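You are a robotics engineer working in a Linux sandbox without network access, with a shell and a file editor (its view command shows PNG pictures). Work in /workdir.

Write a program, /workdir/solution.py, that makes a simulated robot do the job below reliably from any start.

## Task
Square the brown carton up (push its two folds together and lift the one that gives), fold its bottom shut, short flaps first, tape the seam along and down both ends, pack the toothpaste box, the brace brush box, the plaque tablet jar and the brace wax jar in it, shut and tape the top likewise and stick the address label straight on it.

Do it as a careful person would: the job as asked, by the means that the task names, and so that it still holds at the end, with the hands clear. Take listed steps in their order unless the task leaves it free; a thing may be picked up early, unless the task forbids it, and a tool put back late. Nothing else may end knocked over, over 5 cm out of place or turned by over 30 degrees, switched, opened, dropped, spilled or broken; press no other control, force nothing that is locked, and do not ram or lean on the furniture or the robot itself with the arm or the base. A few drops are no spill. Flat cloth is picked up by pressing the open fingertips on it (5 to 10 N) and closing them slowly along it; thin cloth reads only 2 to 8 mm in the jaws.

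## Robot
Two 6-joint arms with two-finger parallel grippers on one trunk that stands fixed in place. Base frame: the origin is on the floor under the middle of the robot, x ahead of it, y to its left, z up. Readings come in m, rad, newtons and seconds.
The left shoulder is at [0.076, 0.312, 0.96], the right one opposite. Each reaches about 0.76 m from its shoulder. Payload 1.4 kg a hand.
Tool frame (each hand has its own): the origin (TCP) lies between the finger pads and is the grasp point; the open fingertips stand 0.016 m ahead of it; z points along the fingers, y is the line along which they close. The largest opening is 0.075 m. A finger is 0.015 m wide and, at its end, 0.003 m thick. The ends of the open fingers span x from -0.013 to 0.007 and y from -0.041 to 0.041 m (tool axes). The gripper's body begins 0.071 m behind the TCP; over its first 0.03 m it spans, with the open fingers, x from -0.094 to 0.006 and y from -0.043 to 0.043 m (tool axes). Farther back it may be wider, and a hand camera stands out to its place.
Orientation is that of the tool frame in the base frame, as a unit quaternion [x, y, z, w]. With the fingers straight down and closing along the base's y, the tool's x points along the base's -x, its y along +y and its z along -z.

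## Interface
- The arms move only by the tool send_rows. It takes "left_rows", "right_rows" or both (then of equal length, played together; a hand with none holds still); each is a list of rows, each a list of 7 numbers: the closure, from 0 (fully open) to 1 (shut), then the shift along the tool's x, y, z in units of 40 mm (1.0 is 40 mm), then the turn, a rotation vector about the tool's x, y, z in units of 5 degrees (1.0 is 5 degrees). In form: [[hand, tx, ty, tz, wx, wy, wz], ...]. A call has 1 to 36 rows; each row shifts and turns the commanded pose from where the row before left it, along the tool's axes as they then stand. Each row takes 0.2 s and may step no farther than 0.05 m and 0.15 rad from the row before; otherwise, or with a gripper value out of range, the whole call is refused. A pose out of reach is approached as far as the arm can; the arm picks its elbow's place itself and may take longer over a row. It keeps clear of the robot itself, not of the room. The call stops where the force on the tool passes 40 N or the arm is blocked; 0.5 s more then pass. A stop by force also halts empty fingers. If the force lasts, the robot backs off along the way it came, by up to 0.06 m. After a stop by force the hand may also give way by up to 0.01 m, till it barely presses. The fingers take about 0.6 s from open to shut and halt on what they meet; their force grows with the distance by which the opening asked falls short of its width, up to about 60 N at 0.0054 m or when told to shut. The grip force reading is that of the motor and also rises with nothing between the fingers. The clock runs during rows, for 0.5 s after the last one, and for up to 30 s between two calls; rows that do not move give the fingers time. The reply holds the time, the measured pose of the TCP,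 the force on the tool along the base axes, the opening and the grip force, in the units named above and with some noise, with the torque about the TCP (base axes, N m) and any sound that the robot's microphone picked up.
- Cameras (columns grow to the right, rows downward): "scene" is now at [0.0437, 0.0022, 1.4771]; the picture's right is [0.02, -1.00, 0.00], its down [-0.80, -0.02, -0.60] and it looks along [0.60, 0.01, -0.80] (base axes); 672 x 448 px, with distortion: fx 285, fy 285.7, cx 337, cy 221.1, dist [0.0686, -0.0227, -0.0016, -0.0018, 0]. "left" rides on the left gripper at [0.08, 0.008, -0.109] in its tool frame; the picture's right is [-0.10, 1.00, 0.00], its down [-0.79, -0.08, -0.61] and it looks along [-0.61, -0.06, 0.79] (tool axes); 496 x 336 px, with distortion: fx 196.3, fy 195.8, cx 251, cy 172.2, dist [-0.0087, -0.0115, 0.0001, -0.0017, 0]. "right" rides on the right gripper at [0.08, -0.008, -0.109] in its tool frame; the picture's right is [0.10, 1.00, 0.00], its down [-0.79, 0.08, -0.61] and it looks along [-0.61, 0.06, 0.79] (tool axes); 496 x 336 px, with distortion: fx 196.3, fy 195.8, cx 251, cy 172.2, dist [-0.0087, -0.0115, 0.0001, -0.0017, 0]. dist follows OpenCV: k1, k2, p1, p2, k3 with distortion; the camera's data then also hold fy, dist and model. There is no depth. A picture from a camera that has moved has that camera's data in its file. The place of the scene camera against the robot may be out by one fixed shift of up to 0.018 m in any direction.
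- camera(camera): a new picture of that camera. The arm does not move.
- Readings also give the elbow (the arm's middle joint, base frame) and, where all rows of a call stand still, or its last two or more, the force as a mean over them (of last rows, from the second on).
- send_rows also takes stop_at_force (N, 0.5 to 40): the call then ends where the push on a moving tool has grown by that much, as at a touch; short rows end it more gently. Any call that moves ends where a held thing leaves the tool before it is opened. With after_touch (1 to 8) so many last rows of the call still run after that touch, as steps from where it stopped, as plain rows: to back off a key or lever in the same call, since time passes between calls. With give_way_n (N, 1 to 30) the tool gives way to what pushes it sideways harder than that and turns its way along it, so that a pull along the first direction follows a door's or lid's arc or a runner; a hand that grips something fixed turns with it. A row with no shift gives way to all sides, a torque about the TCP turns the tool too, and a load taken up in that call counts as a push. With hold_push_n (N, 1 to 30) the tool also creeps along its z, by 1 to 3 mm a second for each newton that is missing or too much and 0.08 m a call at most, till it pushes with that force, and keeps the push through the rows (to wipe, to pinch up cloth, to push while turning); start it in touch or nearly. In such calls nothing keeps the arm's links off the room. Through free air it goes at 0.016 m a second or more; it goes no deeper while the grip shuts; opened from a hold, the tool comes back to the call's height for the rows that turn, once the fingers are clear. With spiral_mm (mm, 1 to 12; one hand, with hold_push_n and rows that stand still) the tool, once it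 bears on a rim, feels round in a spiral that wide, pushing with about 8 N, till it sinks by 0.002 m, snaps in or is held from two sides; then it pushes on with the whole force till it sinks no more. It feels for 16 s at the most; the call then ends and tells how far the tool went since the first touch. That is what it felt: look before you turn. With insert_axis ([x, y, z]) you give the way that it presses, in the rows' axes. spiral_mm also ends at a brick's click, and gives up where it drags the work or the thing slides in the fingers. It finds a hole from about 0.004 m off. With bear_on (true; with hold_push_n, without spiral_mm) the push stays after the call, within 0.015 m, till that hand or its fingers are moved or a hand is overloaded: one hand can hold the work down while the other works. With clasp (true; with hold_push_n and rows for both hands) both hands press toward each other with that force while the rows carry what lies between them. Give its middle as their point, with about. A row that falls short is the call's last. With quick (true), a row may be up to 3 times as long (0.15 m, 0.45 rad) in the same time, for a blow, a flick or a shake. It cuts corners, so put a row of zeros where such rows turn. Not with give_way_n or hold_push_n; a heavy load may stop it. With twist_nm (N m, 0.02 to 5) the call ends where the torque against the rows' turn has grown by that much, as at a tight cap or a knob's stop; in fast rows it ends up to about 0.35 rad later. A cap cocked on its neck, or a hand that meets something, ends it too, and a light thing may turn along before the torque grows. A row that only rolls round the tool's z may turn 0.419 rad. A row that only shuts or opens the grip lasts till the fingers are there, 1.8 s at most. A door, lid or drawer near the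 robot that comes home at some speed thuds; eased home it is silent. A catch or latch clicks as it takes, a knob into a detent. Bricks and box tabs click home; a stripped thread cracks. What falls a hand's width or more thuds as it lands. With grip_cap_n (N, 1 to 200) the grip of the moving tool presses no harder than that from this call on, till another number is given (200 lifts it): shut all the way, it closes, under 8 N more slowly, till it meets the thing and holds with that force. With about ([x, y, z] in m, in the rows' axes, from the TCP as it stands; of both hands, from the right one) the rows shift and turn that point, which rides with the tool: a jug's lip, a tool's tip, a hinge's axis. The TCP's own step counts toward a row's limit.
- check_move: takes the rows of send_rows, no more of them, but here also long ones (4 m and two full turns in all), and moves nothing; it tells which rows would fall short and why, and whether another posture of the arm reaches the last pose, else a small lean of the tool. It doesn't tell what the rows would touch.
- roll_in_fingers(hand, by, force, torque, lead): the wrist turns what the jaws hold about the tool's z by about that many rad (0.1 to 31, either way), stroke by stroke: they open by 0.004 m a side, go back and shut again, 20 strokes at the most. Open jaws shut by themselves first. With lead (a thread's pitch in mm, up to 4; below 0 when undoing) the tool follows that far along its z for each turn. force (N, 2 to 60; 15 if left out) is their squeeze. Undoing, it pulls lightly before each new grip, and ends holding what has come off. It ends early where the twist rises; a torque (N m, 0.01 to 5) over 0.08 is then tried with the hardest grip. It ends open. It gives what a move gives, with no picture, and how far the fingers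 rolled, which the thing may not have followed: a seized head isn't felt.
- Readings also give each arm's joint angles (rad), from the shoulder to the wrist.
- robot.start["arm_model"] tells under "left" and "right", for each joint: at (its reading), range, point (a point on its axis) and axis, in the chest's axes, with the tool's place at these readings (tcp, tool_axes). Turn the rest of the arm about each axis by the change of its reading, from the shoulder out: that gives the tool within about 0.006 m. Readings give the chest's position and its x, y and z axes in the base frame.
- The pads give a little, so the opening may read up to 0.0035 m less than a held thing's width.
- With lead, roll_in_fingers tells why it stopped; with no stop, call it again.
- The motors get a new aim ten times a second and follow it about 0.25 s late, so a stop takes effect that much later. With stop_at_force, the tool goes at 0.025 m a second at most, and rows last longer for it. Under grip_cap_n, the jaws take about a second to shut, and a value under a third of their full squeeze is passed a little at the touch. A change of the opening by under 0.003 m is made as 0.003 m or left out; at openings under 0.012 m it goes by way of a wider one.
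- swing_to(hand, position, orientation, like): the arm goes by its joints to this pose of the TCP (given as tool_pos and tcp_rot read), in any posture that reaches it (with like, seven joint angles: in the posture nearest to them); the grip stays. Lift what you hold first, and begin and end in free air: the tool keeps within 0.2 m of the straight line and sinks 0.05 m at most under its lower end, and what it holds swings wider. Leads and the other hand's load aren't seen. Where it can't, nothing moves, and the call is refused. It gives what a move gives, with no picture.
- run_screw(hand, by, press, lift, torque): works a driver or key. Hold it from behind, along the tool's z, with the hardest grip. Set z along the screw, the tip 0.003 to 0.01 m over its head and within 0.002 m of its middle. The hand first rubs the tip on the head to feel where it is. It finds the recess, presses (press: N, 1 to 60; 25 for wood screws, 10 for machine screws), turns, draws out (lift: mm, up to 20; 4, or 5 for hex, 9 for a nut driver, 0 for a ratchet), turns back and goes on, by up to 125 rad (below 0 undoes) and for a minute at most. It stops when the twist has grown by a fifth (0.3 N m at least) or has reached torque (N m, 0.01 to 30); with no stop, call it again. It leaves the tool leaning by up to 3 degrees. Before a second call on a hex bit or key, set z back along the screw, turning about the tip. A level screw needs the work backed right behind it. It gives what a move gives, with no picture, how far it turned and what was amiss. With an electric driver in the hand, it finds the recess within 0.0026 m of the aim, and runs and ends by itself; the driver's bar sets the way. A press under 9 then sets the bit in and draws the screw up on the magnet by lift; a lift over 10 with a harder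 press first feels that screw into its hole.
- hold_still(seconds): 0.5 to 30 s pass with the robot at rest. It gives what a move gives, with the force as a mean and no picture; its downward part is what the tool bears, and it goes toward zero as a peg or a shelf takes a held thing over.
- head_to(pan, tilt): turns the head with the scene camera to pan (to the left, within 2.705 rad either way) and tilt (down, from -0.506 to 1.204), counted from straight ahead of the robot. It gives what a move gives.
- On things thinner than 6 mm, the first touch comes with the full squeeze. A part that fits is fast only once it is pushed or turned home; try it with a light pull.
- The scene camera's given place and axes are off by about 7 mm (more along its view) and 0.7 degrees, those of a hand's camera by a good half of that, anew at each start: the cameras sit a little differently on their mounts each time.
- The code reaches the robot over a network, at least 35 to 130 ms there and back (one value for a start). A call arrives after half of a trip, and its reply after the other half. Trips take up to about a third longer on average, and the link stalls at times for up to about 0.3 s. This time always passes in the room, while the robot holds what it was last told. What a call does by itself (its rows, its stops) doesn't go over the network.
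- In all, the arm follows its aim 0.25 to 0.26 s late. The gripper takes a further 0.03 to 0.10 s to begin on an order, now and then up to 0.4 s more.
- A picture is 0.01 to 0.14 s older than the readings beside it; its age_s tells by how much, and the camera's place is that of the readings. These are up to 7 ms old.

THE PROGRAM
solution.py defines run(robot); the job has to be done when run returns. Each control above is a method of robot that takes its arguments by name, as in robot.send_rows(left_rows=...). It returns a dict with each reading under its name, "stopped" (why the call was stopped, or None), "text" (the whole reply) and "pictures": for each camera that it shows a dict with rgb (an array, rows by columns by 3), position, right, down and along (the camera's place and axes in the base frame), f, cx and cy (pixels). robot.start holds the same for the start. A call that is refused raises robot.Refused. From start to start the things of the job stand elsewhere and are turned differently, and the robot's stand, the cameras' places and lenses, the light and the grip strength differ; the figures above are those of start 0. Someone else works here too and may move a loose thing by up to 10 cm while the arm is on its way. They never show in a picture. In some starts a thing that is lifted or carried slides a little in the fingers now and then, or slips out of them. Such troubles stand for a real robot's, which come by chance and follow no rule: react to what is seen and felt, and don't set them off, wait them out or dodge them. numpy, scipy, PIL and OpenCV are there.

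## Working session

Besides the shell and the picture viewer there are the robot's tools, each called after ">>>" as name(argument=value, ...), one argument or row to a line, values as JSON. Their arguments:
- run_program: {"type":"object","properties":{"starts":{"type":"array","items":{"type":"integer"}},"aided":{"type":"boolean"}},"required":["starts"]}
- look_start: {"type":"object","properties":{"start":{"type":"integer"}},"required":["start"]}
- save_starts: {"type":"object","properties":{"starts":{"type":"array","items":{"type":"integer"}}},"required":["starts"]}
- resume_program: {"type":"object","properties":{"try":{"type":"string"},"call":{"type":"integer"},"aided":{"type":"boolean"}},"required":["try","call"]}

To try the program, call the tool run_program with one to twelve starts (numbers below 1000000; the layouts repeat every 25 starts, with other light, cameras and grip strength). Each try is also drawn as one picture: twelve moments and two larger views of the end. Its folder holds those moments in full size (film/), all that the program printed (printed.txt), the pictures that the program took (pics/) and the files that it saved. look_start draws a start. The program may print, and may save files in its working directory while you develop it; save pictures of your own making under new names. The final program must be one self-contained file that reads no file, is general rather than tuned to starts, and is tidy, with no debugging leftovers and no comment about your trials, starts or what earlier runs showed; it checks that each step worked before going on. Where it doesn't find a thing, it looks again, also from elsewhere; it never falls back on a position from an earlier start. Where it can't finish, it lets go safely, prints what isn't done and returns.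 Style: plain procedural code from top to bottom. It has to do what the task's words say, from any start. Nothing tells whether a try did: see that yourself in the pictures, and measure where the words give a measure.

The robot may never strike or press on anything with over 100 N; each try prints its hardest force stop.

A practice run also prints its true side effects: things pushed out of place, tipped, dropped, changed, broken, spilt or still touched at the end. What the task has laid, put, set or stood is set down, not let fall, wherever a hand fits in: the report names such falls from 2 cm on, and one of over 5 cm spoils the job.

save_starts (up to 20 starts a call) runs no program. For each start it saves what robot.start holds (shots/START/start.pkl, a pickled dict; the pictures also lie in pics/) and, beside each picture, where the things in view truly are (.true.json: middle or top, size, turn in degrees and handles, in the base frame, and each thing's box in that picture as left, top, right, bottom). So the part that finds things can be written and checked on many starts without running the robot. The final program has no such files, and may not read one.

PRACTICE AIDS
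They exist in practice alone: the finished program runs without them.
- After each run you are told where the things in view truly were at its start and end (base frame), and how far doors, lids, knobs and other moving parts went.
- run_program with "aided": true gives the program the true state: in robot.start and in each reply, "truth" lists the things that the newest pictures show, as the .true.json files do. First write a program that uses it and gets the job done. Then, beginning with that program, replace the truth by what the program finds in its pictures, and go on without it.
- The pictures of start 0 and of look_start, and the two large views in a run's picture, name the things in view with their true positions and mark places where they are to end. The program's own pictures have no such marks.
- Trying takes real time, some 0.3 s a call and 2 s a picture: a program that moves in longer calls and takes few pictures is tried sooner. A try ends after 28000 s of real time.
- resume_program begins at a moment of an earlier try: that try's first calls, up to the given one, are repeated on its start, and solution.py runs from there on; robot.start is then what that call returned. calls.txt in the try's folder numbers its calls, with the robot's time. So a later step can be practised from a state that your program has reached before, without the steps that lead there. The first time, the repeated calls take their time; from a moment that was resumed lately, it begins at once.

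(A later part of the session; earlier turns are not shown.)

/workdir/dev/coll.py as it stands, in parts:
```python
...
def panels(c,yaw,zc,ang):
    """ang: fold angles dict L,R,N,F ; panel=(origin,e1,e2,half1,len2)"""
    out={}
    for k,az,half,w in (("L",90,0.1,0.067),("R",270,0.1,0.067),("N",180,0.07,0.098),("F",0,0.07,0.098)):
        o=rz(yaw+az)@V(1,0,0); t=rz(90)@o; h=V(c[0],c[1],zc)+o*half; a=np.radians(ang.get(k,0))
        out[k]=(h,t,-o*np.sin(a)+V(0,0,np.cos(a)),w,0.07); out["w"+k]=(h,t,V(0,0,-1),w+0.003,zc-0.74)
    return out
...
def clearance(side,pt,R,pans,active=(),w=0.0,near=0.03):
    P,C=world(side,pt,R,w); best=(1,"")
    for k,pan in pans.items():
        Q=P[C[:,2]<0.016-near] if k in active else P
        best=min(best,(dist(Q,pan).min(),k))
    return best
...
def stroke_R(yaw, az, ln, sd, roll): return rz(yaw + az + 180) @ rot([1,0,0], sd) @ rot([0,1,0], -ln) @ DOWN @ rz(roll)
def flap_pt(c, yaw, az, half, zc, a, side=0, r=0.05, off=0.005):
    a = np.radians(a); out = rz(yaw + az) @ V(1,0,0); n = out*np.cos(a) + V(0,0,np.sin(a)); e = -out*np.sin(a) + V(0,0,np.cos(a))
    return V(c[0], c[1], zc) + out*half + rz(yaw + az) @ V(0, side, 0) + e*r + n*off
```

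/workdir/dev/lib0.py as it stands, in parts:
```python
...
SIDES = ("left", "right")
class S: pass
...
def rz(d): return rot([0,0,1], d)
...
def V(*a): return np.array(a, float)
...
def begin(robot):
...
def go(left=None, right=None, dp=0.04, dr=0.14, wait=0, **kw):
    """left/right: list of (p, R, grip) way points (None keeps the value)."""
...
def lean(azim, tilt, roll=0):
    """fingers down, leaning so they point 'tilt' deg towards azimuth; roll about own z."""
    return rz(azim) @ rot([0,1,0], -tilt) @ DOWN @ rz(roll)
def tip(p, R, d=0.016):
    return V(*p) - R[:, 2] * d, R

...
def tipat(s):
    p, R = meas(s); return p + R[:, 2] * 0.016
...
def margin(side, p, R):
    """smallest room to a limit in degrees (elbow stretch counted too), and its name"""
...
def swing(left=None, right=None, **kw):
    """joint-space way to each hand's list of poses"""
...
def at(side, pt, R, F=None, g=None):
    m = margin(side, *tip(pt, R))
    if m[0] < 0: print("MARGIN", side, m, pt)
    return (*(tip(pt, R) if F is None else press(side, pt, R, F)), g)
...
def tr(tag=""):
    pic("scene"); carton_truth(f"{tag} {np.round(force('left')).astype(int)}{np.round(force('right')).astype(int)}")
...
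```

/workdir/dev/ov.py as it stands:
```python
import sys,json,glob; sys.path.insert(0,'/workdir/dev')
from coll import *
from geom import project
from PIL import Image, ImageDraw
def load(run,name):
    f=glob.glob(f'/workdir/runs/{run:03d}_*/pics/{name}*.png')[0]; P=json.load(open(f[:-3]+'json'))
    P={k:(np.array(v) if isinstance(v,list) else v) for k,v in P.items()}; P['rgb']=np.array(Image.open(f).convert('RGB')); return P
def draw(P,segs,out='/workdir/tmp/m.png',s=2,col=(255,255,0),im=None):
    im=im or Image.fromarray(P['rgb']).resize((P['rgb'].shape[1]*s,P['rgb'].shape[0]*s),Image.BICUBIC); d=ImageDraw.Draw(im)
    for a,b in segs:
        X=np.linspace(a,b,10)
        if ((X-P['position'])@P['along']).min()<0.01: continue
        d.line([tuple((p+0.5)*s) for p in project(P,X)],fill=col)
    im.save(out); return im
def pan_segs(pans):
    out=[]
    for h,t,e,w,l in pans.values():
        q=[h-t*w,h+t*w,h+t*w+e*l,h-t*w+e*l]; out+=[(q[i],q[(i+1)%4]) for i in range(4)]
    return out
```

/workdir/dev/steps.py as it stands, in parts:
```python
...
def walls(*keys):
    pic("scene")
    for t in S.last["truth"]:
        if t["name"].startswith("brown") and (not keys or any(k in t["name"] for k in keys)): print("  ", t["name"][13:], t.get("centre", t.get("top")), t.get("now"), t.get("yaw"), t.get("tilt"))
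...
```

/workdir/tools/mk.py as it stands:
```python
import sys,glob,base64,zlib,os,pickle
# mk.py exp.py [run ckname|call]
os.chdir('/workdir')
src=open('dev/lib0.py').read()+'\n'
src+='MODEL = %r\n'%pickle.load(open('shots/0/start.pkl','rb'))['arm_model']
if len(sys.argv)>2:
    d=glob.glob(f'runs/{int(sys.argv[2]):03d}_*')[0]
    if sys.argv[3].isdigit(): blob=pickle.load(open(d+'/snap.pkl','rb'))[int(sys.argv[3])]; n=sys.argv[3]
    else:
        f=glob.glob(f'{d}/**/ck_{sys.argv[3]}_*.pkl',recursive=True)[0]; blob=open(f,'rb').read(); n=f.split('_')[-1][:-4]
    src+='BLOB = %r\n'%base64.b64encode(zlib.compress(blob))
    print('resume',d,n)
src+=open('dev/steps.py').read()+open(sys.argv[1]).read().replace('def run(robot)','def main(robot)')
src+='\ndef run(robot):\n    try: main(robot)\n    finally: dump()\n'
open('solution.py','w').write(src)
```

>>> resume_program(
  try="runs/049_start1",
  call=246,
  aided=true,
)

```text
start 1: the program ran to its end; ended at 432 s after 41 calls; force stops 0; side effects: none; picture: runs/053_start1/film.png
truly, at the start (base frame, m): brown carton middle [0.454, 0.01, 0.742], turned -90.0 degrees; toothpaste box middle [0.559, 0.249, 0.759], turned -91.0 degrees; brown carton inside top [0.409, 0.01, 0.813], turned -90.0 degrees; brace brush box middle [0.476, 0.251, 0.755], turned -91.0 degrees; plaque tablet jar middle [0.382, 0.292, 0.764], turned -91.0 degrees; brace wax jar middle [0.381, 0.214, 0.76], turned -91.0 degrees; address label middle [0.452, -0.475, 0.815], turned -99.0 degrees; folded teal t-shirt middle [0.444, 0.482, 0.792], turned -90.0 degrees; folded teal t-shirt middle [0.445, 0.483, 0.771], turned -89.0 degrees; label feeder middle [0.483, -0.479, 0.777], turned -99.0 degrees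; folded teal t-shirt middle [0.449, 0.476, 0.75], turned -91.0 degrees; red tape gun middle [0.463, -0.299, 0.769], turned 2.0 degrees; brown carton back bottom flap middle [0.368, -0.13, 0.751], turned to 0.0 degrees (shut 90.0, open 0.0); white goods tray middle [0.461, 0.251, 0.745], turned -91.0 degrees; brown carton back wall middle [0.454, -0.13, 0.751], turned to 178.0 degrees (shut 90.0, open 0.0)
truly, at the end (base frame, m): brown carton middle [0.366, 0.006, 0.861], turned -92.0 degrees; toothpaste box middle [0.559, 0.249, 0.759], turned -91.0 degrees; brown carton inside top [0.438, 0.003, 0.906], turned -92.0 degrees; brace brush box middle [0.476, 0.251, 0.755], turned -91.0 degrees; plaque tablet jar middle [0.381, 0.292, 0.764], turned -90.0 degrees; brace wax jar middle [0.381, 0.214, 0.76], turned -91.0 degrees; address label middle [0.452, -0.475, 0.815], turned -99.0 degrees; brown carton left wall middle [0.442, 0.102, 0.861], turned to 87.4 degrees (shut 90.0, open 0.0); brown carton right wall middle [0.434, -0.101, 0.861], turned to 87.4 degrees (shut 90.0, open 0.0); brown carton right bottom flap middle [0.437, -0.066, 0.908], turned to 89.9 degrees (shut 90.0, open 0.0); brown carton left bottom flap middle [0.439, 0.067, 0.908], turned to 89.9 degrees (shut 90.0, open 0.0); brown carton left top flap middle [0.442, 0.102, 0.779], turned to 0.0 degrees (shut 90.0, open 0.0); brown carton right top flap middle [0.434, -0.101, 0.779], turned to 0.0 degrees (shut 90.0, open 0.0); brown carton front bottom flap middle [0.402, 0.005, 0.912], turned to 90.2 degrees (shut 90.0, open 0.0); brown carton back bottom flap middle [0.474, -0.004, 0.912], turned to 90.2 degrees (shut 90.0, open 0.0); white goods tray middle [0.461, 0.251, 0.745], turned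 -91.0 degrees
truly, parts that move: brown carton back bottom flap turns from 90 (shut) to 0 (open) degrees: 0 at the start, 0 to 90.3 on the way, 90.2 at the end; brown carton back wall turns from 90 (shut) to 0 (open) degrees: 178 at the start, 92.6 to 178 on the way, 92.6 at the end; brown carton right wall turns from 90 (shut) to 0 (open) degrees: 87.4 at the start, 87.4 to 87.4 on the way, 87.4 at the end; brown carton left wall turns from 90 (shut) to 0 (open) degrees: 87.4 at the start, 87.4 to 87.4 on the way, 87.4 at the end; brown carton right bottom flap turns from 90 (shut) to 0 (open) degrees: 90 at the start, 89.9 to 90 on the way, 89.9 at the end; brown carton left bottom flap turns from 90 (shut) to 0 (open) degrees: 90 at the start, 89.9 to 90 on the way, 89.9 at the end; brown carton left top flap turns from 90 (shut) to 0 (open) degrees: 0 at the start, 0 to 0 on the way, 0 at the end; brown carton right top flap turns from 90 (shut) to 0 (open) degrees: 0 at the start, 0 to 0 on the way, 0 at the end
== 78 78 90 1: [[1, 105, 134], [1, -102, 133]] [2. 8. 0.] [ 0. -8. -0.]
   dn [[0, 105, 131], [1, -101, 131]] [-0.  8.  4.] [ -0. -11.   6.]
== 75 73 90 1: [[2, 106, 131], [2, -101, 134]] [ 0.  7. -0.] [ 0. -9.  1.]
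   dn [[4, 107, 117], [1, -100, 133]] [0. 8. 1.] [ -3. -10.   4.]
== 81 68 90 1: [[1, 105, 131], [0, -100, 130]] [ 0.  7. -0.] [-1. -7.  1.]
   dn [[2, 105, 113], [1, -100, 111]] [-1.  7. -1.] [-1. -8.  1.]
== 68 82 90 1: [[4, 107, 136], [1, -102, 132]] [ 2. 10.  0.] [ -1. -10.   1.]
   dn [[6, 107, 133], [3, -101, 130]] [-0. 10.  6.] [ -2. -11.   7.]
== 73 65 90 0.8: [[5, 109, 129], [2, -103, 127]] [-2.  8.  1.] [-0. -9. -0.]
   dn [[11, 108, 128], [2, -104, 107]] [-0. 11.  4.] [ -1. -11.  -0.]
== 73 65 90 1: [[4, 106, 131], [1, -100, 128]] [1. 9. 0.] [-0. -9.  0.]
   dn [[3, 105, 114], [2, -101, 109]] [0. 9. 0.] [ 0. -8.  0.]
== 73 65 90 0.4: [[10, 116, 128], [6, -108, 125]] [ 1. 13. -1.] [  0. -13.  -0.]
   dn [[16, 115, 126], [5, -109, 105]] [ 1. 14.  4.] [ -2. -14.   0.]
== 65 60 90 1: [[5, 106, 130], [2, -100, 126]] [1. 8. 0.] [ 1. -8. -0.]
   dn [[8, 106, 117], [3, -100, 109]] [-0.  8.  1.] [-2. -7.  2.]
[287] end [-1  0  0][0 0 0] BBF=90 FBF=90 LBF=90 LW=87 RBF=90 RW=87 |[366   6 861] -92 90
```

```bash
cd /workdir
cat >> dev/steps.py <<'E'
def tumble(c, yaw, F=7, pv=-0.035, ph=0.11, ln=60, az=88):
    B = rz(yaw); sg = {"left": 1, "right": -1}; R = {s: lean(yaw - sg[s]*az, ln, 0) for s in SIDES}
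    def pose(v, z, f=0, out=0): return {s: at(s, c + B @ V(v, sg[s]*(0.102 + out), z), R[s], B @ V(0, -sg[s]*f, 0), 1) for s in SIDES}
    def way(L): return {s: [pose(*a)[s] for a in L] for s in SIDES}
    def rep(tag): tr(f"{tag} {[np.round(1000*B.T@(tipat(s)-c)).astype(int).tolist() for s in SIDES]}")
    swing(**pose(pv, 0.2, 0, 0.05)); go(**way([(pv, ph + 0.03, 0, 0.03), (pv, ph, 0, 0.025)]), dp=0.02)
    go(**way([(pv, ph, 0, -0.004), (pv, ph, F)]), dp=0.004); rep("clasp")
    r = np.hypot(0.07 - pv, ph); a0 = np.degrees(np.arctan2(0.07 - pv, ph))
    for v, z in ((pv + 0.01, ph + 0.02), (pv + 0.02, ph + 0.04), (pv + 0.02, r + 0.015), (pv, r + 0.02), (pv - 0.02, r + 0.02)):
        go(**pose(v, z, F), dp=0.006); rep("up")
    for v, z in ((pv - 0.01, 0.14), (pv, 0.07 - pv - 0.003)):
        go(**pose(v, z, F), dp=0.006); rep("down")
    go(**way([(pv, 0.07 - pv, 0), (pv, 0.07 - pv, 0, 0.03)]), dp=0.006); rep("free")
    go(**pose(pv, 0.2, 0, 0.07))
E
cat > dev/e1.py <<'E'
def run(robot):
    begin(robot); S.log=[]; S.misses=0
    tumble(S.c, S.yaw)
    walls("wall")
E
python3 tools/mk.py dev/e1.py 49 246; cat > /tmp/t.py <<'E'
import sys; sys.path.insert(0,'/workdir/dev')
from sph import *
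for cx,cy in ((0.40,0),(0.43,0),(0.47,0),(0.43,-0.05),(0.43,0.05)):
  print(cx,cy,[[ (s[0],int(margin(s,*tip(V(cx-0.035,cy+g*(0.102+o),0.74+z),lean(-g*88,60,0)))[0]),margin(s,*tip(V(cx-0.035,cy+g*(0.102+o),0.74+z),lean(-g*88,60,0)))[1]) for s,g in (("left",1),("right",-1))] for z,o in ((0.11,0),(0.2,0.05))])
E
python3 /tmp/t.py
```

```text
resume runs/049_start1 246
0.4 0 [[('l', 30, 'J5'), ('r', 30, 'J5')], [('l', 28, 'J5'), ('r', 28, 'J5')]]
0.43 0 [[('l', 30, 'J5'), ('r', 30, 'J5')], [('l', 28, 'J5'), ('r', 28, 'J5')]]
0.47 0 [[('l', 29, 'J5'), ('r', 29, 'J5')], [('l', 28, 'J5'), ('r', 28, 'J5')]]
0.43 -0.05 [[('l', 33, 'J5'), ('r', 28, 'J5')], [('l', 30, 'J5'), ('r', 18, 'J6')]]
0.43 0.05 [[('l', 28, 'J5'), ('r', 33, 'J5')], [('l', 18, 'J6'), ('r', 30, 'J5')]]
```

>>> resume_program(
  try="runs/049_start1",
  call=246,
  aided=true,
)

```text
start 1: the program ran to its end; ended at 373 s after 22 calls; force stops 0; side effects: none; picture: runs/054_start1/film.png
truly, at the start (base frame, m): brown carton middle [0.454, 0.01, 0.742], turned -90.0 degrees; toothpaste box middle [0.559, 0.249, 0.759], turned -91.0 degrees; brown carton inside top [0.409, 0.01, 0.813], turned -90.0 degrees; brace brush box middle [0.476, 0.251, 0.755], turned -91.0 degrees; plaque tablet jar middle [0.382, 0.292, 0.764], turned -91.0 degrees; brace wax jar middle [0.381, 0.214, 0.76], turned -91.0 degrees; address label middle [0.452, -0.475, 0.815], turned -99.0 degrees; folded teal t-shirt middle [0.444, 0.482, 0.792], turned -90.0 degrees; folded teal t-shirt middle [0.445, 0.483, 0.771], turned -89.0 degrees; label feeder middle [0.483, -0.479, 0.777], turned -99.0 degrees; folded teal t-shirt middle [0.449, 0.476, 0.75], turned -91.0 degrees; red tape gun middle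 [0.463, -0.299, 0.769], turned 2.0 degrees; brown carton back bottom flap middle [0.368, -0.13, 0.751], turned to 0.0 degrees (shut 90.0, open 0.0); white goods tray middle [0.461, 0.251, 0.745], turned -91.0 degrees; brown carton back wall middle [0.454, -0.13, 0.751], turned to 178.0 degrees (shut 90.0, open 0.0)
truly, at the end (base frame, m): brown carton middle [0.333, 0.006, 0.861], turned -90.0 degrees; toothpaste box middle [0.559, 0.249, 0.759], turned -91.0 degrees; brown carton inside top [0.405, 0.005, 0.906], turned -90.0 degrees; brace brush box middle [0.476, 0.251, 0.755], turned -91.0 degrees; plaque tablet jar middle [0.381, 0.292, 0.764], turned -90.0 degrees; brace wax jar middle [0.381, 0.214, 0.76], turned -91.0 degrees; address label middle [0.452, -0.475, 0.815], turned -99.0 degrees; brown carton left wall middle [0.406, 0.104, 0.861], turned to 87.4 degrees (shut 90.0, open 0.0); brown carton right wall middle [0.405, -0.1, 0.861], turned to 87.4 degrees (shut 90.0, open 0.0); brown carton left bottom flap middle [0.404, 0.068, 0.908], turned to 90.0 degrees (shut 90.0, open 0.0); brown carton right bottom flap middle [0.406, -0.064, 0.908], turned to 90.0 degrees (shut 90.0, open 0.0); brown carton left top flap middle [0.406, 0.104, 0.779], turned to -0.0 degrees (shut 90.0, open 0.0); brown carton right top flap middle [0.404, -0.1, 0.779], turned to -0.1 degrees (shut 90.0, open 0.0); brown carton front bottom flap middle [0.369, 0.005, 0.912], turned to 90.2 degrees (shut 90.0, open 0.0); brown carton back bottom flap middle [0.441, -0.001, 0.912], turned to 90.3 degrees (shut 90.0, open 0.0); brown carton back wall middle [0.477, -0.001, 0.861], turned to 92.6 degrees (shut 90.0, open 0.0)
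truly, parts that move: brown carton back bottom flap turns from 90 (shut) to 0 (open) degrees: 0 at the start, 0 to 90.3 on the way, 90.3 at the end; brown carton back wall turns from 90 (shut) to 0 (open) degrees: 178 at the start, 92.6 to 178 on the way, 92.6 at the end; brown carton right wall turns from 90 (shut) to 0 (open) degrees: 87.4 at the start, 87.4 to 87.4 on the way, 87.4 at the end; brown carton left wall turns from 90 (shut) to 0 (open) degrees: 87.4 at the start, 87.4 to 87.4 on the way, 87.4 at the end; brown carton right bottom flap turns from 90 (shut) to 0 (open) degrees: 90 at the start, 90 to 90 on the way, 90 at the end; brown carton left bottom flap turns from 90 (shut) to 0 (open) degrees: 90 at the start, 90 to 90 on the way, 90 at the end; brown carton front bottom flap turns from 90 (shut) to 0 (open) degrees: 90.3 at the start, 90.2 to 90.3 on the way, 90.2 at the end; brown carton left top flap turns from 90 (shut) to 0 (open) degrees: 0 at the start, 0 to 0 on the way, -0 at the end
[250] clasp [[-35, 104, 113], [-36, -101, 108]] [2 8 0][ 0 -8 -1] BBF=90 FBF=90 LBF=90 LW=87 RBF=90 RW=87 |[362   6 861] -92 90
[252] up [[-27, 104, 130], [-27, -101, 127]] [-2  8  0][ 0 -8  0] BBF=90 FBF=90 LBF=90 LW=87 RBF=90 RW=87 |[362   5 861] -91 90
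[254] up [[-15, 104, 152], [-17, -101, 146]] [2 7 0][ 0 -7 -1] BBF=90 FBF=90 LBF=90 LW=87 RBF=90 RW=87 |[362   5 861] -91 90
[256] up [[-16, 104, 167], [-16, -101, 164]] [-2  6  0][-2 -7  0] BBF=90 FBF=90 LBF=90 LW=87 RBF=90 RW=87 |[362   5 861] -91 90
[258] up [[-33, 102, 177], [-33, -97, 173]] [1 6 2][ 1 -7 -1] BBF=90 FBF=90 LBF=90 LW=87 RBF=90 RW=87 |[348   7 861] -92 90
[260] up [[-53, 101, 177], [-53, -98, 173]] [2 4 0][ 2 -6 -1] BBF=90 FBF=90 LBF=90 LW=87 RBF=90 RW=87 |[329   7 861] -92 90
[262] down [[-38, 102, 174], [-37, -97, 170]] [-2 12 10][ -5 -15  10] BBF=90 FBF=90 LBF=90 LW=87 RBF=90 RW=87 |[345   7 860] -92 90
[264] down [[-35, 102, 107], [-35, -102, 103]] [ 1  8 -1][-3 -8  1] BBF=90 FBF=90 LBF=90 LW=87 RBF=90 RW=87 |[333   5 861] -90 90
[266] free [[-37, 133, 109], [-36, -129, 104]] [-1  0  1][ 0  1 -1] BBF=90 FBF=90 LBF=90 LW=87 RBF=90 RW=87 |[333   6 861] -90 90
   left wall [0.406, 0.104, 0.861] 87.4 None None
   right wall [0.405, -0.1, 0.861] 87.4 None None
   back wall [0.477, -0.001, 0.861] 92.6 None None
```

```bash
cd /workdir
sed -i 's/R = {s: lean(yaw - sg\[s\]\*az, ln, 0) for s in SIDES}/R = {s: lean(yaw - sg[s]*az, ln, -sg[s]*90) for s in SIDES}/; s/ph=0.11, ln=60, az=88/ph=0.11, ln=83, az=72/' dev/steps.py
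python3 tools/mk.py dev/e1.py 49 246; cat > /tmp/t.py <<'E'
import sys; sys.path.insert(0,'/workdir/dev')
from sph import *
for cx,cy in ((0.40,0),(0.43,0),(0.47,0),(0.43,-0.05),(0.43,0.05)):
  print(cx,cy,[[ (s[0],int(margin(s,*tip(V(cx-0.035,cy+g*(0.102+o),0.74+z),lean(-g*72,83,-g*90)))[0]),margin(s,*tip(V(cx-0.035,cy+g*(0.102+o),0.74+z),lean(-g*72,83,-g*90)))[1]) for s,g in (("left",1),("right",-1))] for z,o in ((0.11,0),(0.2,0.05))])
E
python3 /tmp/t.py
```

```text
resume runs/049_start1 246
0.4 0 [[('l', 7, 'J4'), ('r', 7, 'J4')], [('l', 10, 'J5'), ('r', 10, 'J5')]]
0.43 0 [[('l', 13, 'J4'), ('r', 13, 'J4')], [('l', 11, 'J5'), ('r', 11, 'J5')]]
0.47 0 [[('l', 19, 'J5'), ('r', 19, 'J5')], [('l', 11, 'J5'), ('r', 11, 'J5')]]
0.43 -0.05 [[('l', 7, 'J4'), ('r', 11, 'J5')], [('l', 19, 'J5'), ('r', 5, 'J5')]]
0.43 0.05 [[('l', 11, 'J5'), ('r', 7, 'J4')], [('l', 5, 'J5'), ('r', 19, 'J5')]]
```

>>> resume_program(
  try="runs/049_start1",
  call=246,
  aided=true,
)

```text
start 1: the program ran to its end; ended at 371 s after 22 calls; force stops 0; side effects: none; picture: runs/055_start1/film.png
truly, at the start (base frame, m): brown carton middle [0.454, 0.01, 0.742], turned -90.0 degrees; toothpaste box middle [0.559, 0.249, 0.759], turned -91.0 degrees; brown carton inside top [0.409, 0.01, 0.813], turned -90.0 degrees; brace brush box middle [0.476, 0.251, 0.755], turned -91.0 degrees; plaque tablet jar middle [0.382, 0.292, 0.764], turned -91.0 degrees; brace wax jar middle [0.381, 0.214, 0.76], turned -91.0 degrees; address label middle [0.452, -0.475, 0.815], turned -99.0 degrees; folded teal t-shirt middle [0.444, 0.482, 0.792], turned -90.0 degrees; folded teal t-shirt middle [0.445, 0.483, 0.771], turned -89.0 degrees; label feeder middle [0.483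, -0.479, 0.777], turned -99.0 degrees; folded teal t-shirt middle [0.449, 0.476, 0.75], turned -91.0 degrees; red tape gun middle [0.463, -0.299, 0.769], turned 2.0 degrees; brown carton back bottom flap middle [0.368, -0.13, 0.751], turned to 0.0 degrees (shut 90.0, open 0.0); white goods tray middle [0.461, 0.251, 0.745], turned -91.0 degrees; brown carton back wall middle [0.454, -0.13, 0.751], turned to 178.0 degrees (shut 90.0, open 0.0)
truly, at the end (base frame, m): brown carton middle [0.418, 0.001, 0.885], turned -96.0 degrees; toothpaste box middle [0.559, 0.249, 0.759], turned -91.0 degrees; brace brush box middle [0.476, 0.251, 0.755], turned -91.0 degrees; plaque tablet jar middle [0.381, 0.292, 0.764], turned -90.0 degrees; brace wax jar middle [0.381, 0.214, 0.76], turned -91.0 degrees; brown carton left wall middle [0.428, 0.099, 0.813], turned to 87.4 degrees (shut 90.0, open 0.0); brown carton right wall middle [0.407, -0.104, 0.814], turned to 87.4 degrees (shut 90.0, open 0.0); brown carton left top flap middle [0.346, 0.107, 0.813], turned to 0.7 degrees (shut 90.0, open 0.0); brown carton right top flap middle [0.325, -0.095, 0.814], turned to 0.4 degrees (shut 90.0, open 0.0); brown carton front top flap middle [0.332, 0.01, 0.885], turned to -0.0 degrees (shut 90.0, open 0.0); white goods tray middle [0.461, 0.251, 0.745], turned -91.0 degrees; red tape gun middle [0.347, -0.337, 0.769], turned 77.0 degrees; brown carton back top flap middle [0.332, 0.004, 0.742], turned to 1.0 degrees (shut 90.0, open 0.0); folded teal t-shirt middle [0.445, 0.488, 0.792], turned -90.0 degrees; folded teal t-shirt middle [0.445, 0.487, 0.771], turned -89.0 degrees; label feeder middle [0.483, -0.479, 0.777], turned -99.0 degrees
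truly, parts that move: brown carton back bottom flap turns from 90 (shut) to 0 (open) degrees: 0 at the start, 0 to 90.3 on the way, 90.3 at the end; brown carton back wall turns from 90 (shut) to 0 (open) degrees: 178 at the start, 92.6 to 178 on the way, 92.6 at the end; brown carton right wall turns from 90 (shut) to 0 (open) degrees: 87.4 at the start, 87.4 to 87.4 on the way, 87.4 at the end; brown carton left wall turns from 90 (shut) to 0 (open) degrees: 87.4 at the start, 87.4 to 87.4 on the way, 87.4 at the end; brown carton right bottom flap turns from 90 (shut) to 0 (open) degrees: 90 at the start, 90 to 90 on the way, 90 at the end; brown carton left bottom flap turns from 90 (shut) to 0 (open) degrees: 90 at the start, 90 to 90 on the way, 90 at the end; brown carton front bottom flap turns from 90 (shut) to 0 (open) degrees: 90.3 at the start, 90.3 to 90.3 on the way, 90.3 at the end; brown carton left top flap turns from 90 (shut) to 0 (open) degrees: 0 at the start, 0 to 0.7 on the way, 0.7 at the end
[250] clasp [[-30, 107, 116], [-34, -102, 111]] [ 2 10 -1][ -1 -10   0] BBF=90 FBF=90 LBF=90 LW=87 RBF=90 RW=87 |[364   5 861] -94 90
[252] up [[-21, 107, 132], [-29, -101, 126]] [ 1  7 -2][ 0 -9 -1] BBF=90 FBF=90 LBF=90 LW=87 RBF=90 RW=87 |[371   6 878] -96 93
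[254] up [[-10, 107, 151], [-20, -100, 146]] [1 9 0][-1 -9 -2] BBF=90 FBF=90 LBF=90 LW=87 RBF=90 RW=87 |[382   7 898] -96 93
[256] up [[-9, 107, 168], [-19, -100, 164]] [1 8 0][-2 -9  0] BBF=90 FBF=90 LBF=90 LW=87 RBF=90 RW=87 |[383   7 917] -96 95
[258] up [[-27, 107, 174], [-39, -100, 169]] [2 8 0][-1 -9 -1] BBF=90 FBF=90 LBF=90 LW=87 RBF=90 RW=87 |[373   6 936] -97 116
[260] up [[-48, 107, 173], [-59, -101, 169]] [2 7 0][-2 -7 -1] BBF=90 FBF=90 LW=87 RBF=90 RW=87 |[368   5 945] -98 140
[262] down [[-37, 108, 146], [-48, -99, 148]] [0 9 0][-1 -8  2] BBF=90 FBF=90 LW=87 RBF=90 RW=87 |[382   6 923] -98 143
[264] down [[-28, 107, 108], [-39, -100, 109]] [ 1  9 -1][-2 -9  1] BBF=90 LW=87 RBF=90 RW=87 |[421   1 886] -99 180
[266] free [[-38, 132, 108], [-35, -129, 105]] [-1  0 -1][ 0  1 -1] BBF=90 LW=87 RBF=90 RW=87 |[418   1 885] -96 180
   left wall [0.428, 0.099, 0.813] 87.4 None None
   right wall [0.407, -0.104, 0.814] 87.4 None None
   back wall [0.418, -0.005, 0.742] 92.6 None None
```

```bash
cd /workdir
cat runs/039_start1/solution.py | sed -n '/^def main\|^def run/,$p' | head -40; cat runs/043_start1/solution.py | sed -n '/^def main/,$p' | head -40; cat dev/starts.py; cat dev/off.py | head -30
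```

```text
def run(robot):
    begin(robot); S.log=[]
    c=V(0.418,0.0,TABLE); yaw=41; zc=0.909
    cfg={"left":(90,stroke_R(yaw,90,10,10,-90),0.025),"right":(270,stroke_R(yaw,270,10,-30,90),0.005)}
    def pose(s,a,F=0,off=0.005,up=0):
        az,R,sd=cfg[s]; p,n=flap_pt(c,yaw,az,0.1,zc,a,sd,0.046,off); return at(s,p+V(0,0,up),R,-n*F,1)
    U=rz(yaw+90); m=lambda s:np.round(U.T@(tipat(s)-V(c[0],c[1],zc))*1000).astype(int)
    go(**{s:pose(s,60,0,0.005,0.01) for s in SIDES},dp=0.01)
    go(**{s:[pose(s,a,3) for a in (80,100,120)] for s in SIDES},dp=0.006); tr(f"120 {m('left')}{m('right')}")
    for a in (135,145,150,155,160):
        go(**{s:pose(s,a,4.5) for s in SIDES},dp=0.004); tr(f"{a} {m('left')}{m('right')}")
        if min(S.truth[f"brown carton {s} bottom flap"]["now"] for s in SIDES)>149: break
    go(**{s:[pose(s,x,0) for x in (140,120,100,80)]+[pose(s,70,0,0.02,0.06)] for s in SIDES},dp=0.01); tr("free")
    checkpoint("d")
def main(robot):
    begin(robot); S.log=[]
    c=V(0.414,-0.003,TABLE); yaw=44; zc=0.9135
    RL=seam_R(yaw); U=lambda v,u,z: V(c[0],c[1],zc)+rz(yaw)@V(v,u,z); RR=stroke_R(yaw,180,50,0,-90)
    cfg={"left":(0,RL,0.04),"right":(180,RR,-0.04)}
    def pose(s, a, r, F=0, off=0.005, up=0):
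        az, R, sd = cfg[s]; p, n = flap_pt(c, yaw, az, 0.07, zc, a, sd, r, off)
        return at(s, p + V(0,0,up), R, -n*F, 1)
    go(right=[pose("right",75,0.05,5),pose("right",90,0.045,9,0.0)],left=[pose("left",75,0.05,5),pose("left",90,0.045,9,0.0)],dp=0.005); tr("both down")
    go(right=[pose("right",70,0.04,0,0.01),pose("right",50,0.04,0,0.02),pose("right",50,0.04,0,0.04,0.04)],left=[pose("left",70,0.04,0,0.01),pose("left",50,0.04,0,0.02),pose("left",50,0.04,0,0.04,0.04)],dp=0.01)
    swing(**REST); tr("free")
    g,gy=gun_now(); take_gun(g,gy,False)
    g2=V(0.35,-0.385,0.769)+rz(75)@V(0.045,0.018,0); lay_gun(g2,75)
    p,R=S.cmd["right"]; g,gy=gun_now(); print(g,gy)
    take_gun(g,gy,True)
    c,yaw=box_truth(); print(c,yaw); S.c=c; S.yaw=yaw
    gun_go([(S.gun[0]+V(0.02,-0.02,0.05),S.gun[1]),(U(-0.02,-0.2,-0.06),gunframe(yaw+90,0)),(U(0,-0.15,-0.05),gunframe(yaw+90,0))]); gun_state(c,yaw,zc,"up"); print(gun_truth()); carton_truth()
    RL=seam_R(yaw,35); gL=0.2
    swing(left=at("left",U(0,0.06,0.09),RL,g=gL)); pic("left")
    go(left=at("left",U(0,0.06,0.04),RL),dp=0.015)
    for z,F in ((0.025,2),(0.012,8),(0.004,16)):
        go(left=at("left",U(0,0.06,z),RL,(0,0,-F)),dp=0.005); tr(f"straddle {np.round(1000*rz(yaw).T@(tipat('left')-U(0,0,0)))}")
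    pic("left"); pic("right")

def run(robot):
    try: main(robot)
    finally: dump()
import json,glob,numpy as np
def truth(n):
    out={}
    for f in sorted(glob.glob(f'/workdir/shots/{n}/pics/*.true.json')):
        d=json.load(open(f))
        for t in (d if isinstance(d,list) else d.get('things',d)): out[t['name']]=t
    return out
import sys,pickle
sys.path.insert(0,'/workdir/dev')
from lib0 import *
S.model=pickle.load(open('/workdir/shots/0/start.pkl','rb'))['arm_model']
np.set_printoptions(precision=3,suppress=True,linewidth=200)
def feas(side,p,R,q0=None):
    """returns (ok, q, min margin deg, reason)"""
    best=None
    seeds=[q0] if q0 is not None else []
    az=np.arctan2(p[1]-(0.3 if side=='left' else -0.3),p[0]-0.06)
    seeds+=[V(az,0.4,1.6,0.8,1.57,0),V(az,0.2,1.2,0,1.57,1.5),V(az,0.2,1.2,0,1.57,-1.5)]
    for q in seeds:
        q,e=ik(side,p,R,q)
        L=limits(side); m=np.minimum(q-L[:,0],L[:,1]-q)
        sc=-e*1000 if e>1e-3 else np.degrees(m.min())
        if best is None or sc>best[0]: best=(sc,q,e,int(np.argmin(m)))
        if e<1e-3: break
    sc,q,e,j=best
    if e>1e-3: return False,q,sc,f"J{j+1}"
    _,_,pts,_=fk(side,q); cam=p+R@V(0.088,0,-0.118); j4=pts[3]
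    if (cam[0]<0.18 and cam[2]<0.88) or (j4[0]<0.21 and j4[2]<0.92) or (j4[0]<0.17 and j4[2]<0.96): return False,q,-1,"body"
    return True,q,sc,f"J{j+1}"
def gunframe(psi,beta):
    t=rz(psi)@V(1,0,0); z=V(0,0,1); b=np.radians(beta)
    X=-z*np.cos(b)-t*np.sin(b); Y=-t*np.cos(b)+z*np.sin(b)
    return np.column_stack([X,Y,np.cross(X,Y)])
def gunhand(roller,Gf,lam,flip,gx):
    return roller+Gf@V(gx-0.141,0.032,0), Gf@rot([0,1,0],-lam)@DOWN@rz(flip)
```

```bash
cd /workdir && for r in 41 44 45 46; do echo "== $r"; cat runs/0${r}_start1/solution.py | sed -n '/^def main\|^def run/,$p' | head -28 | cut -c1-260; done; cat runs/046_start1/printed.txt | cut -c1-200
```

```text
== 41
def run(robot):
    begin(robot); S.log=[]
    swing(**REST)
    c,yaw=box_truth(); c=V(0.418,0.0,TABLE); print(c,yaw); zc=0.9135
    RL=seam_R(yaw); U=lambda v,u,z: V(c[0],c[1],zc)+rz(yaw)@V(v,u,z); RR=stroke_R(yaw,180,50,0,-90)
    pose=break_pair(c,yaw,zc,0.07,{"left":(0,RL,0.04),"right":(180,RR,-0.04)},"left",9)
    checkpoint("e")
    if S.truth["brown carton front bottom flap"]["now"]<45: return
    go(right=[pose("right",75,0.052,5),pose("right",90,0.05,8,0.003)],left=[pose("left",68,0.052,4),pose("left",80,0.052,5)],dp=0.005); tr("N down")
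    go(right=at("right",U(-0.04,0.0,0.002),RR,(0,0,-10)),dp=0.005); tr("N aside")
    go(left=[at("left",U(0.02-0.02*k,0.04,0.012),RL,(0,0,-5),1-0.6*k) for k in (0.25,0.5,0.75,1)],dp=0.005,wait=2); tr("opened")
    go(left=at("left",U(0,0.04,0.003),RL,(0,0,-16)),dp=0.004); tr("pressed")
    go(right=at("right",U(-0.09,0.0,0.05),RR),dp=0.01); swing(right=REST["right"]); tr("alone")
    checkpoint("f")
== 44
def main(robot):
    begin(robot); S.log=[]
    c=S.c; yaw=S.yaw; zc=0.9135; B=rz(yaw); U=lambda v,u,z: V(c[0],c[1],zc)+B@V(v,u,z)
    RL=seam_R(yaw,35)
    go(left=at("left",U(-0.012,0.065,0.04),RL),dp=0.015)
    go(left=[at("left",U(-0.012,0.065,z),RL,(0,0,-F)) for z,F in ((0.025,2),(0.012,8),(0.004,16))],dp=0.005); tr(f"straddle {np.round(1000*B.T@(tipat('left')-U(0,0,0)))}")
    v=-0.007; r=0.0125; e=-0.102
    G=lambda b: gunframe(yaw+90,b)
    def st(tag,rr): gun_state(c,yaw,zc,tag); print("    ",{k:x for k,x in rr.items() if k in ("sound","sounds")} or "", end=""); txt(rr)
    st("near",gun_go((U(v,e-r-0.006,-0.05),G(-8)),dp=0.01))
    st("press",gun_go([(U(v,e-r+0.003,-0.05),G(-8)),(U(v,e-r,-0.05),G(-8),B@V(0,5,0))],dp=0.004)); tr(); pic("right")
    st("up",gun_go((U(v,e-r,-0.005),G(-8),B@V(0,4,1.5)),dp=0.005)); tr(); pic("left")
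    arc=[(U(v,e-r*np.cos(a),r*np.sin(a)),G(0),B@V(0,4*np.cos(a)+1.5*np.sin(a),-5*np.sin(a)+1.5*np.cos(a))) for a in np.radians([0,30,60,90])]
    st("edge",gun_go(arc,dp=0.005)); tr(); pic("left")
    for u in (-0.06,-0.02):
        st("top",gun_go((U(v,u,r),G(0),B@V(0,1.5,-6)),dp=0.006)); tr(); pic("left")
    print([k for k in S.truth if "carton" not in k]); print(S.truth["red tape gun"])

def run(robot):
    try: main(robot)
    finally: dump()
== 45
def main(robot):
    begin(robot); S.log=[]
    c=S.c; yaw=S.yaw; zc=0.9135; B=rz(yaw); U=lambda v,u,z: V(c[0],c[1],zc)+B@V(v,u,z)
    v=-0.005; r=0.0125; e=-0.098
    G=lambda b: gunframe(yaw+90,b)
    def st(tag,rr): gun_state(c,yaw,zc,tag+" "+"".join(l for l in rr["text"].split("\n") if "heard" in l))
    st("edge",gun_go([(U(v,e-r,0.008),G(-6),B@V(0,2,2)),(U(v,e-0.005,0.022),G(-3),B@V(0,1,1)),(U(v,e+0.012,0.022),G(0),B@V(0,1,0))],dp=0.005)); tr()
    st("down",gun_go([(U(v,e+0.012,0.014),G(0),B@V(0,1,0)),(U(v,e+0.012,0.016),G(0),B@V(0,1,-6))],dp=0.004)); tr(); pic("left")
    for u in (-0.05,-0.015):
        st("top",gun_go((U(v,u,0.016),G(0),B@V(0,1.5,-6)),dp=0.006)); tr(); pic("left")
    print(S.truth["red tape gun"])
    RL=seam_R(yaw,35)
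    go(left=[at("left",U(-0.012,0.065,z),RL,(0,0,-F)) for z,F in ((0.008,8),(0.012,0),(0.05,0))],dp=0.008); tr("left off"); pic("left")
    go(left=at("left",U(0,0.16,0.09),RL)); tr("left away"); pic("left")

def run(robot):
    try: main(robot)
    finally: dump()
== 46
def main(robot):
    begin(robot); S.log=[]
    c=S.c; yaw=S.yaw; zc=0.9135; B=rz(yaw); U=lambda v,u,z: V(c[0],c[1],zc)+B@V(v,u,z)
    v=-0.005; r=0.0125; e=0.105
    G=lambda b: gunframe(yaw+90,b)
    def st(tag,rr): gun_state(c,yaw,zc,tag+" "+"".join(l for l in rr["text"].split("\n") if "heard" in l))
    p,R=peek(V(0.44,0.28,0.96),V(0.36,0.06,0.84),"left",[1,0,0]); print(margin("left",p,R))
    p,R=max(((peek(V(0.42,0.30,0.95),V(0.36,0.06,0.84),"left",rz(a)@V(1,0,0.3))) for a in range(0,360,30)),key=lambda x:margin("left",*x)[0]); print(margin("left",p,R))
    swing(left=(p,R,0)); pic("left")
    st("top",gun_go([(U(v,0.0,0.016),G(0),B@V(0,0,-6)),(U(v,0.085,0.016),G(35),B@V(0,0,-5))],dp=0.006,dr=0.05)); tr(); pic("left")
    st("edge",gun_go([(U(v,0.095,0.012),G(40),B@V(0,0,-2)),(U(v,e+0.008,0.008),G(42)),(U(v,e+r,-0.005),G(42))],dp=0.004)); tr(); pic("left")
    st("down",gun_go([(U(v,e+r-0.002,-0.03),G(42))],dp=0.004)); tr(); pic("left")
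    st("down",gun_go([(U(v,e+r-0.004,-0.055),G(42))],dp=0.004)); tr(); pic("left")
    for b in (32,22,10):
        st("cut",gun_go([(U(v,e+r+(42-b)*0.0004,-0.055),G(b))],dp=0.004,dr=0.04)); tr(); pic("left")
    st("away",gun_go([(U(v,e+r+0.06,-0.055),G(10))],dp=0.006,dr=0.04)); tr(); pic("left")

def run(robot):
    try: main(robot)
    finally: dump()
(np.float64(-13.041962933034048), 'J4')
(np.float64(11.363630186463435), 'J4')
[174] top heard: rip, rip, rip vuz=[-8 83 14] b=36 F=[-0.6 -0.5  3.7] w=0.0218 
[175]  [0 0 2][ 0 -1  0] BBF=90 FBF=90 LBF=90 LW=87 |[365 -47 861] -46 90
[177] edge  vuz=[ -3 120  -1] b=42 F=[ 0.4 -0.3  0.1] w=0.0218 
[178]  [-1 -1  1][ 0  0 -4] BBF=90 FBF=90 LBF=90 LW=87 |[370 -53 861] -45 90
[180] down  vuz=[ -3 119 -27] b=42 F=[-0.4  1.   0.5] w=0.0218 
[181]  [ 0 -1  1][-1  0 -4] BBF=90 FBF=90 LBF=90 LW=87 |[370 -53 861] -45 90
[183] down  vuz=[ -3 119 -52] b=42 F=[-0.9  0.5  0.3] w=0.0218 
[184]  [0 0 1][-1  0 -4] BBF=90 FBF=90 LBF=90 LW=87 |[370 -53 861] -45 90
[186] cut  vuz=[ -3 126 -57] b=32 F=[1.2 0.8 0.8] w=0.0218 
[187]  [ 0 -1  2][ 0  1 -3] BBF=90 FBF=90 LBF=90 LW=87 |[370 -53 861] -45 90
[189] cut  vuz=[  1 134 -53] b=22 F=[0.6 0.5 0.1] w=0.0218 
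[190]  [ 0 -1  0][ 0  1 -4] BBF=90 FBF=90 LW=87 RBF=90 |[371 -54 861] -45 90
[192] cut heard: snap vuz=[  1 138 -51] b=10 F=[2.7 1.7 1.3] w=0.0218 
[193]  [ 0 -2  1][ 1  3 -3] BBF=90 FBF=90 LW=87 RBF=90 |[385 -68 861] -44 90
[195] away  vuz=[ -3 179 -55] b=10 F=[-2.5 -1.4 -1.6] w=0.0218 
[196]  [ 0 -1  0][-1 -3 -6] BBF=90 FBF=90 LW=87 |[385 -68 861] -44 90
```

```bash
cd /workdir && cat > /tmp/s1.py <<'E'
import sys; sys.path.insert(0,'/workdir/dev')
from coll import *
import itertools
def fp(c,yaw,az,half,zc,a,side,r,off):
    return flap_pt(c,yaw,az,half,zc,a,side,r,off)
CS=[V(0.44,-0.05,0.74),V(0.46,-0.05,0.74),V(0.44,0.08,0.74),V(0.46,0.08,0.74)]
for yaw in (58,):
  res={}
  for side,az,k in (("left",90,"L"),("right",270,"R")):
    out=[]
    for ln,sd,roll,so in itertools.product((5,10,15,20),(-40,-30,-20,-10,0,10,20,30),(-90,90,0),(-0.02,0,0.02)):
        R=stroke_R(yaw,az,ln,sd,roll)
        m=min(margin(side,*tip(fp(c,yaw,az,0.1,zc,a,so,r,off)+V(0,0,up),R)) for c in CS for zc in (0.909,0.84) for a,r,off,up in ((0,0.057,0.03,0.02),(0,0.022,0.005,0),(60,0.057,0.005,0),(150,0.046,0.005,0)))
        if m[0]<0: continue
        c=CS[0]; cl=min(clearance(side,fp(c,yaw,az,0.1,0.909,a,so,r,0.005),R,{q:p for q,p in panels(c,yaw,0.909,{k:a}).items() if q in ("N","F","wN","wF")}) for a,r in ((0,0.022),(60,0.057),(100,0.046),(150,0.046)))
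        c2=min(clearance(side,fp(c,yaw,az,0.1,0.909,a,so,r,0.005),R,{q:p for q,p in panels(c,yaw,0.909,{k:a}).items() if q in (k,)},active=(k,)) for a,r in ((0,0.022),(0,0.057),(35,0.022)))
        out.append((min(m[0],cl[0]*1000),ln,sd,roll,so,round(m[0]),m[1],round(cl[0]*1000),cl[1],round(c2[0]*1000)))
    out.sort(reverse=True); print(yaw,side)
    for o in out[:12]: print("  ",o[1:])
E
time python3 /tmp/s1.py
```

```text
58 left
   (20, 0, 0, 0, 24, 'J4', 24, 'N', 3)
   (20, 10, 0, -0.02, 22, 'J4', 18, 'F', 1)
   (20, -10, 0, 0.02, 27, 'J4', 18, 'N', 1)
   (15, -10, 0, 0.02, 17, 'J4', 18, 'N', 0)
   (15, 0, 0, 0, 13, 'J4', 24, 'N', 1)
   (20, -40, 90, 0.02, 23, 'J6', 11, 'F', 4)
   (20, 10, -90, 0.02, 14, 'J6', 11, 'F', 5)
   (20, -10, 90, -0.02, 25, 'J6', 11, 'N', 5)
   (10, -10, 90, -0.02, 16, 'J4', 11, 'N', 0)
   (15, 10, -90, 0.02, 13, 'J6', 11, 'F', 0)
   (15, -10, 90, -0.02, 22, 'J4', 11, 'N', 0)
   (15, 10, 0, -0.02, 11, 'J4', 18, 'F', 0)
58 right
real	0m2.869s
user	0m2.919s
sys	0m0.076s
```

```bash
cd /workdir && cat > /tmp/s1.py <<'E'
import sys; sys.path.insert(0,'/workdir/dev')
from coll import *
import itertools
fp=flap_pt
for c in (V(0.42,-0.05,0.74),V(0.46,-0.05,0.74),V(0.42,0.02,0.74),V(0.46,0.02,0.74),V(0.46,0.08,0.74)):
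 for yaw in (0,20,40,58):
  line=f"{c[:2]} {yaw}"
  for side,az,k in (("left",90,"L"),("right",270,"R")):
    out=[]
    for ln,sd,roll,so in itertools.product((10,15,20),(-40,-30,-20,-10,0,10,20,30),(-90,90,0,180),(-0.02,0,0.02)):
        R=stroke_R(yaw,az,ln,sd,roll)
        m=min(margin(side,*tip(fp(c,yaw,az,0.1,zc,a,so,r,off)+V(0,0,up),R)) for zc in (0.909,) for a,r,off,up in ((0,0.057,0.025,0.0),(0,0.022,0.005,0),(60,0.057,0.005,0),(150,0.046,0.005,0)))
        if m[0]<-10: continue
        cl=min(clearance(side,fp(c,yaw,az,0.1,0.909,a,so,r,0.005),R,{q:p for q,p in panels(c,yaw,0.909,{k:a}).items() if q in ("N","F","wN","wF")}) for a,r in ((150,0.046),))
        out.append((min(m[0],cl[0]*1000),ln,sd,roll,so,round(m[0]),m[1],round(cl[0]*1000),cl[1]))
    out.sort(reverse=True); line+=f" {side[0]} {out[0][1:] if out else None}"
  print(line)
E
time python3 /tmp/s1.py
```

```text
[ 0.42 -0.05] 0 l (20, 10, 0, -0.02, 26, 'J4', 18, 'F') r (10, -10, 0, 0.02, 22, 'J4', 19, 'F')
[ 0.42 -0.05] 20 l (20, 0, 0, 0, 25, 'J4', 24, 'F') r (10, -10, 0, 0.02, 14, 'J4', 19, 'F')
[ 0.42 -0.05] 40 l (20, 0, 0, 0, 30, 'J4', 24, 'F') r (20, -40, 90, 0.02, 35, 'J4', 11, 'N')
[ 0.42 -0.05] 58 l (20, 0, 0, 0, 29, 'J4', 24, 'N') r (15, -40, 90, 0.02, 16, 'J4', 8, 'N')
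[ 0.46 -0.05] 0 l (20, 10, 0, -0.02, 21, 'J4', 18, 'F') r (20, -10, 0, 0.02, 22, 'J4', 18, 'F')
[ 0.46 -0.05] 20 l (20, 0, 0, 0, 19, 'J4', 24, 'N') r (20, -20, 180, 0.02, 22, 'J4', 13, 'N')
[ 0.46 -0.05] 40 l (20, 0, 0, 0, 25, 'J4', 24, 'F') r (20, -40, 90, 0.02, 27, 'J3', 11, 'N')
[ 0.46 -0.05] 58 l (20, 0, 0, 0, 25, 'J4', 24, 'N') r (10, -40, 90, 0, 6, 'J3', 1, 'N')
[0.42 0.02] 0 l (10, 10, 0, -0.02, 21, 'J4', 19, 'F') r (10, -10, 0, 0.02, 20, 'J4', 19, 'F')
[0.42 0.02] 20 l (20, 0, 0, 0, 25, 'J4', 24, 'F') r (20, -10, 180, 0.02, 14, 'J4', 18, 'F')
[0.42 0.02] 40 l (20, 0, 0, 0, 31, 'J4', 24, 'F') r (20, -40, 90, 0.02, 40, 'J4', 11, 'N')
[0.42 0.02] 58 l (15, 0, 0, 0, 26, 'J4', 24, 'N') r (15, -40, 90, 0.02, 1, 'J3', 8, 'N')
[0.46 0.02] 0 l (20, 10, 0, -0.02, 22, 'J4', 18, 'F') r (20, -10, 0, 0.02, 22, 'J4', 18, 'F')
[0.46 0.02] 20 l (20, 0, 0, 0, 22, 'J4', 24, 'N') r (20, -20, 180, 0.02, 25, 'J4', 13, 'N')
[0.46 0.02] 40 l (20, 0, 0, 0, 30, 'J4', 24, 'F') r (20, -40, 90, 0.02, 22, 'J3', 11, 'N')
[0.46 0.02] 58 l (20, 0, 0, 0, 31, 'J4', 24, 'N') r (10, -40, 90, -0.02, 9, 'J3', 0, 'N')
[0.46 0.08] 0 l (10, 10, 0, -0.02, 18, 'J4', 19, 'F') r (20, -10, 0, 0.02, 13, 'J3', 18, 'F')
[0.46 0.08] 20 l (20, 0, 0, 0, 21, 'J4', 24, 'N') r (20, -20, 180, 0.02, 20, 'J6', 13, 'N')
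[0.46 0.08] 40 l (20, 0, 0, 0, 29, 'J4', 24, 'F') r (15, -40, 90, 0.02, 16, 'J3', 8, 'N')
[0.46 0.08] 58 l (15, 0, 0, 0, 26, 'J4', 24, 'N') r (10, -40, 0, 0, 1, 'J6', 0, 'N')
real	0m6.968s
user	0m7.135s
sys	0m0.036s
```

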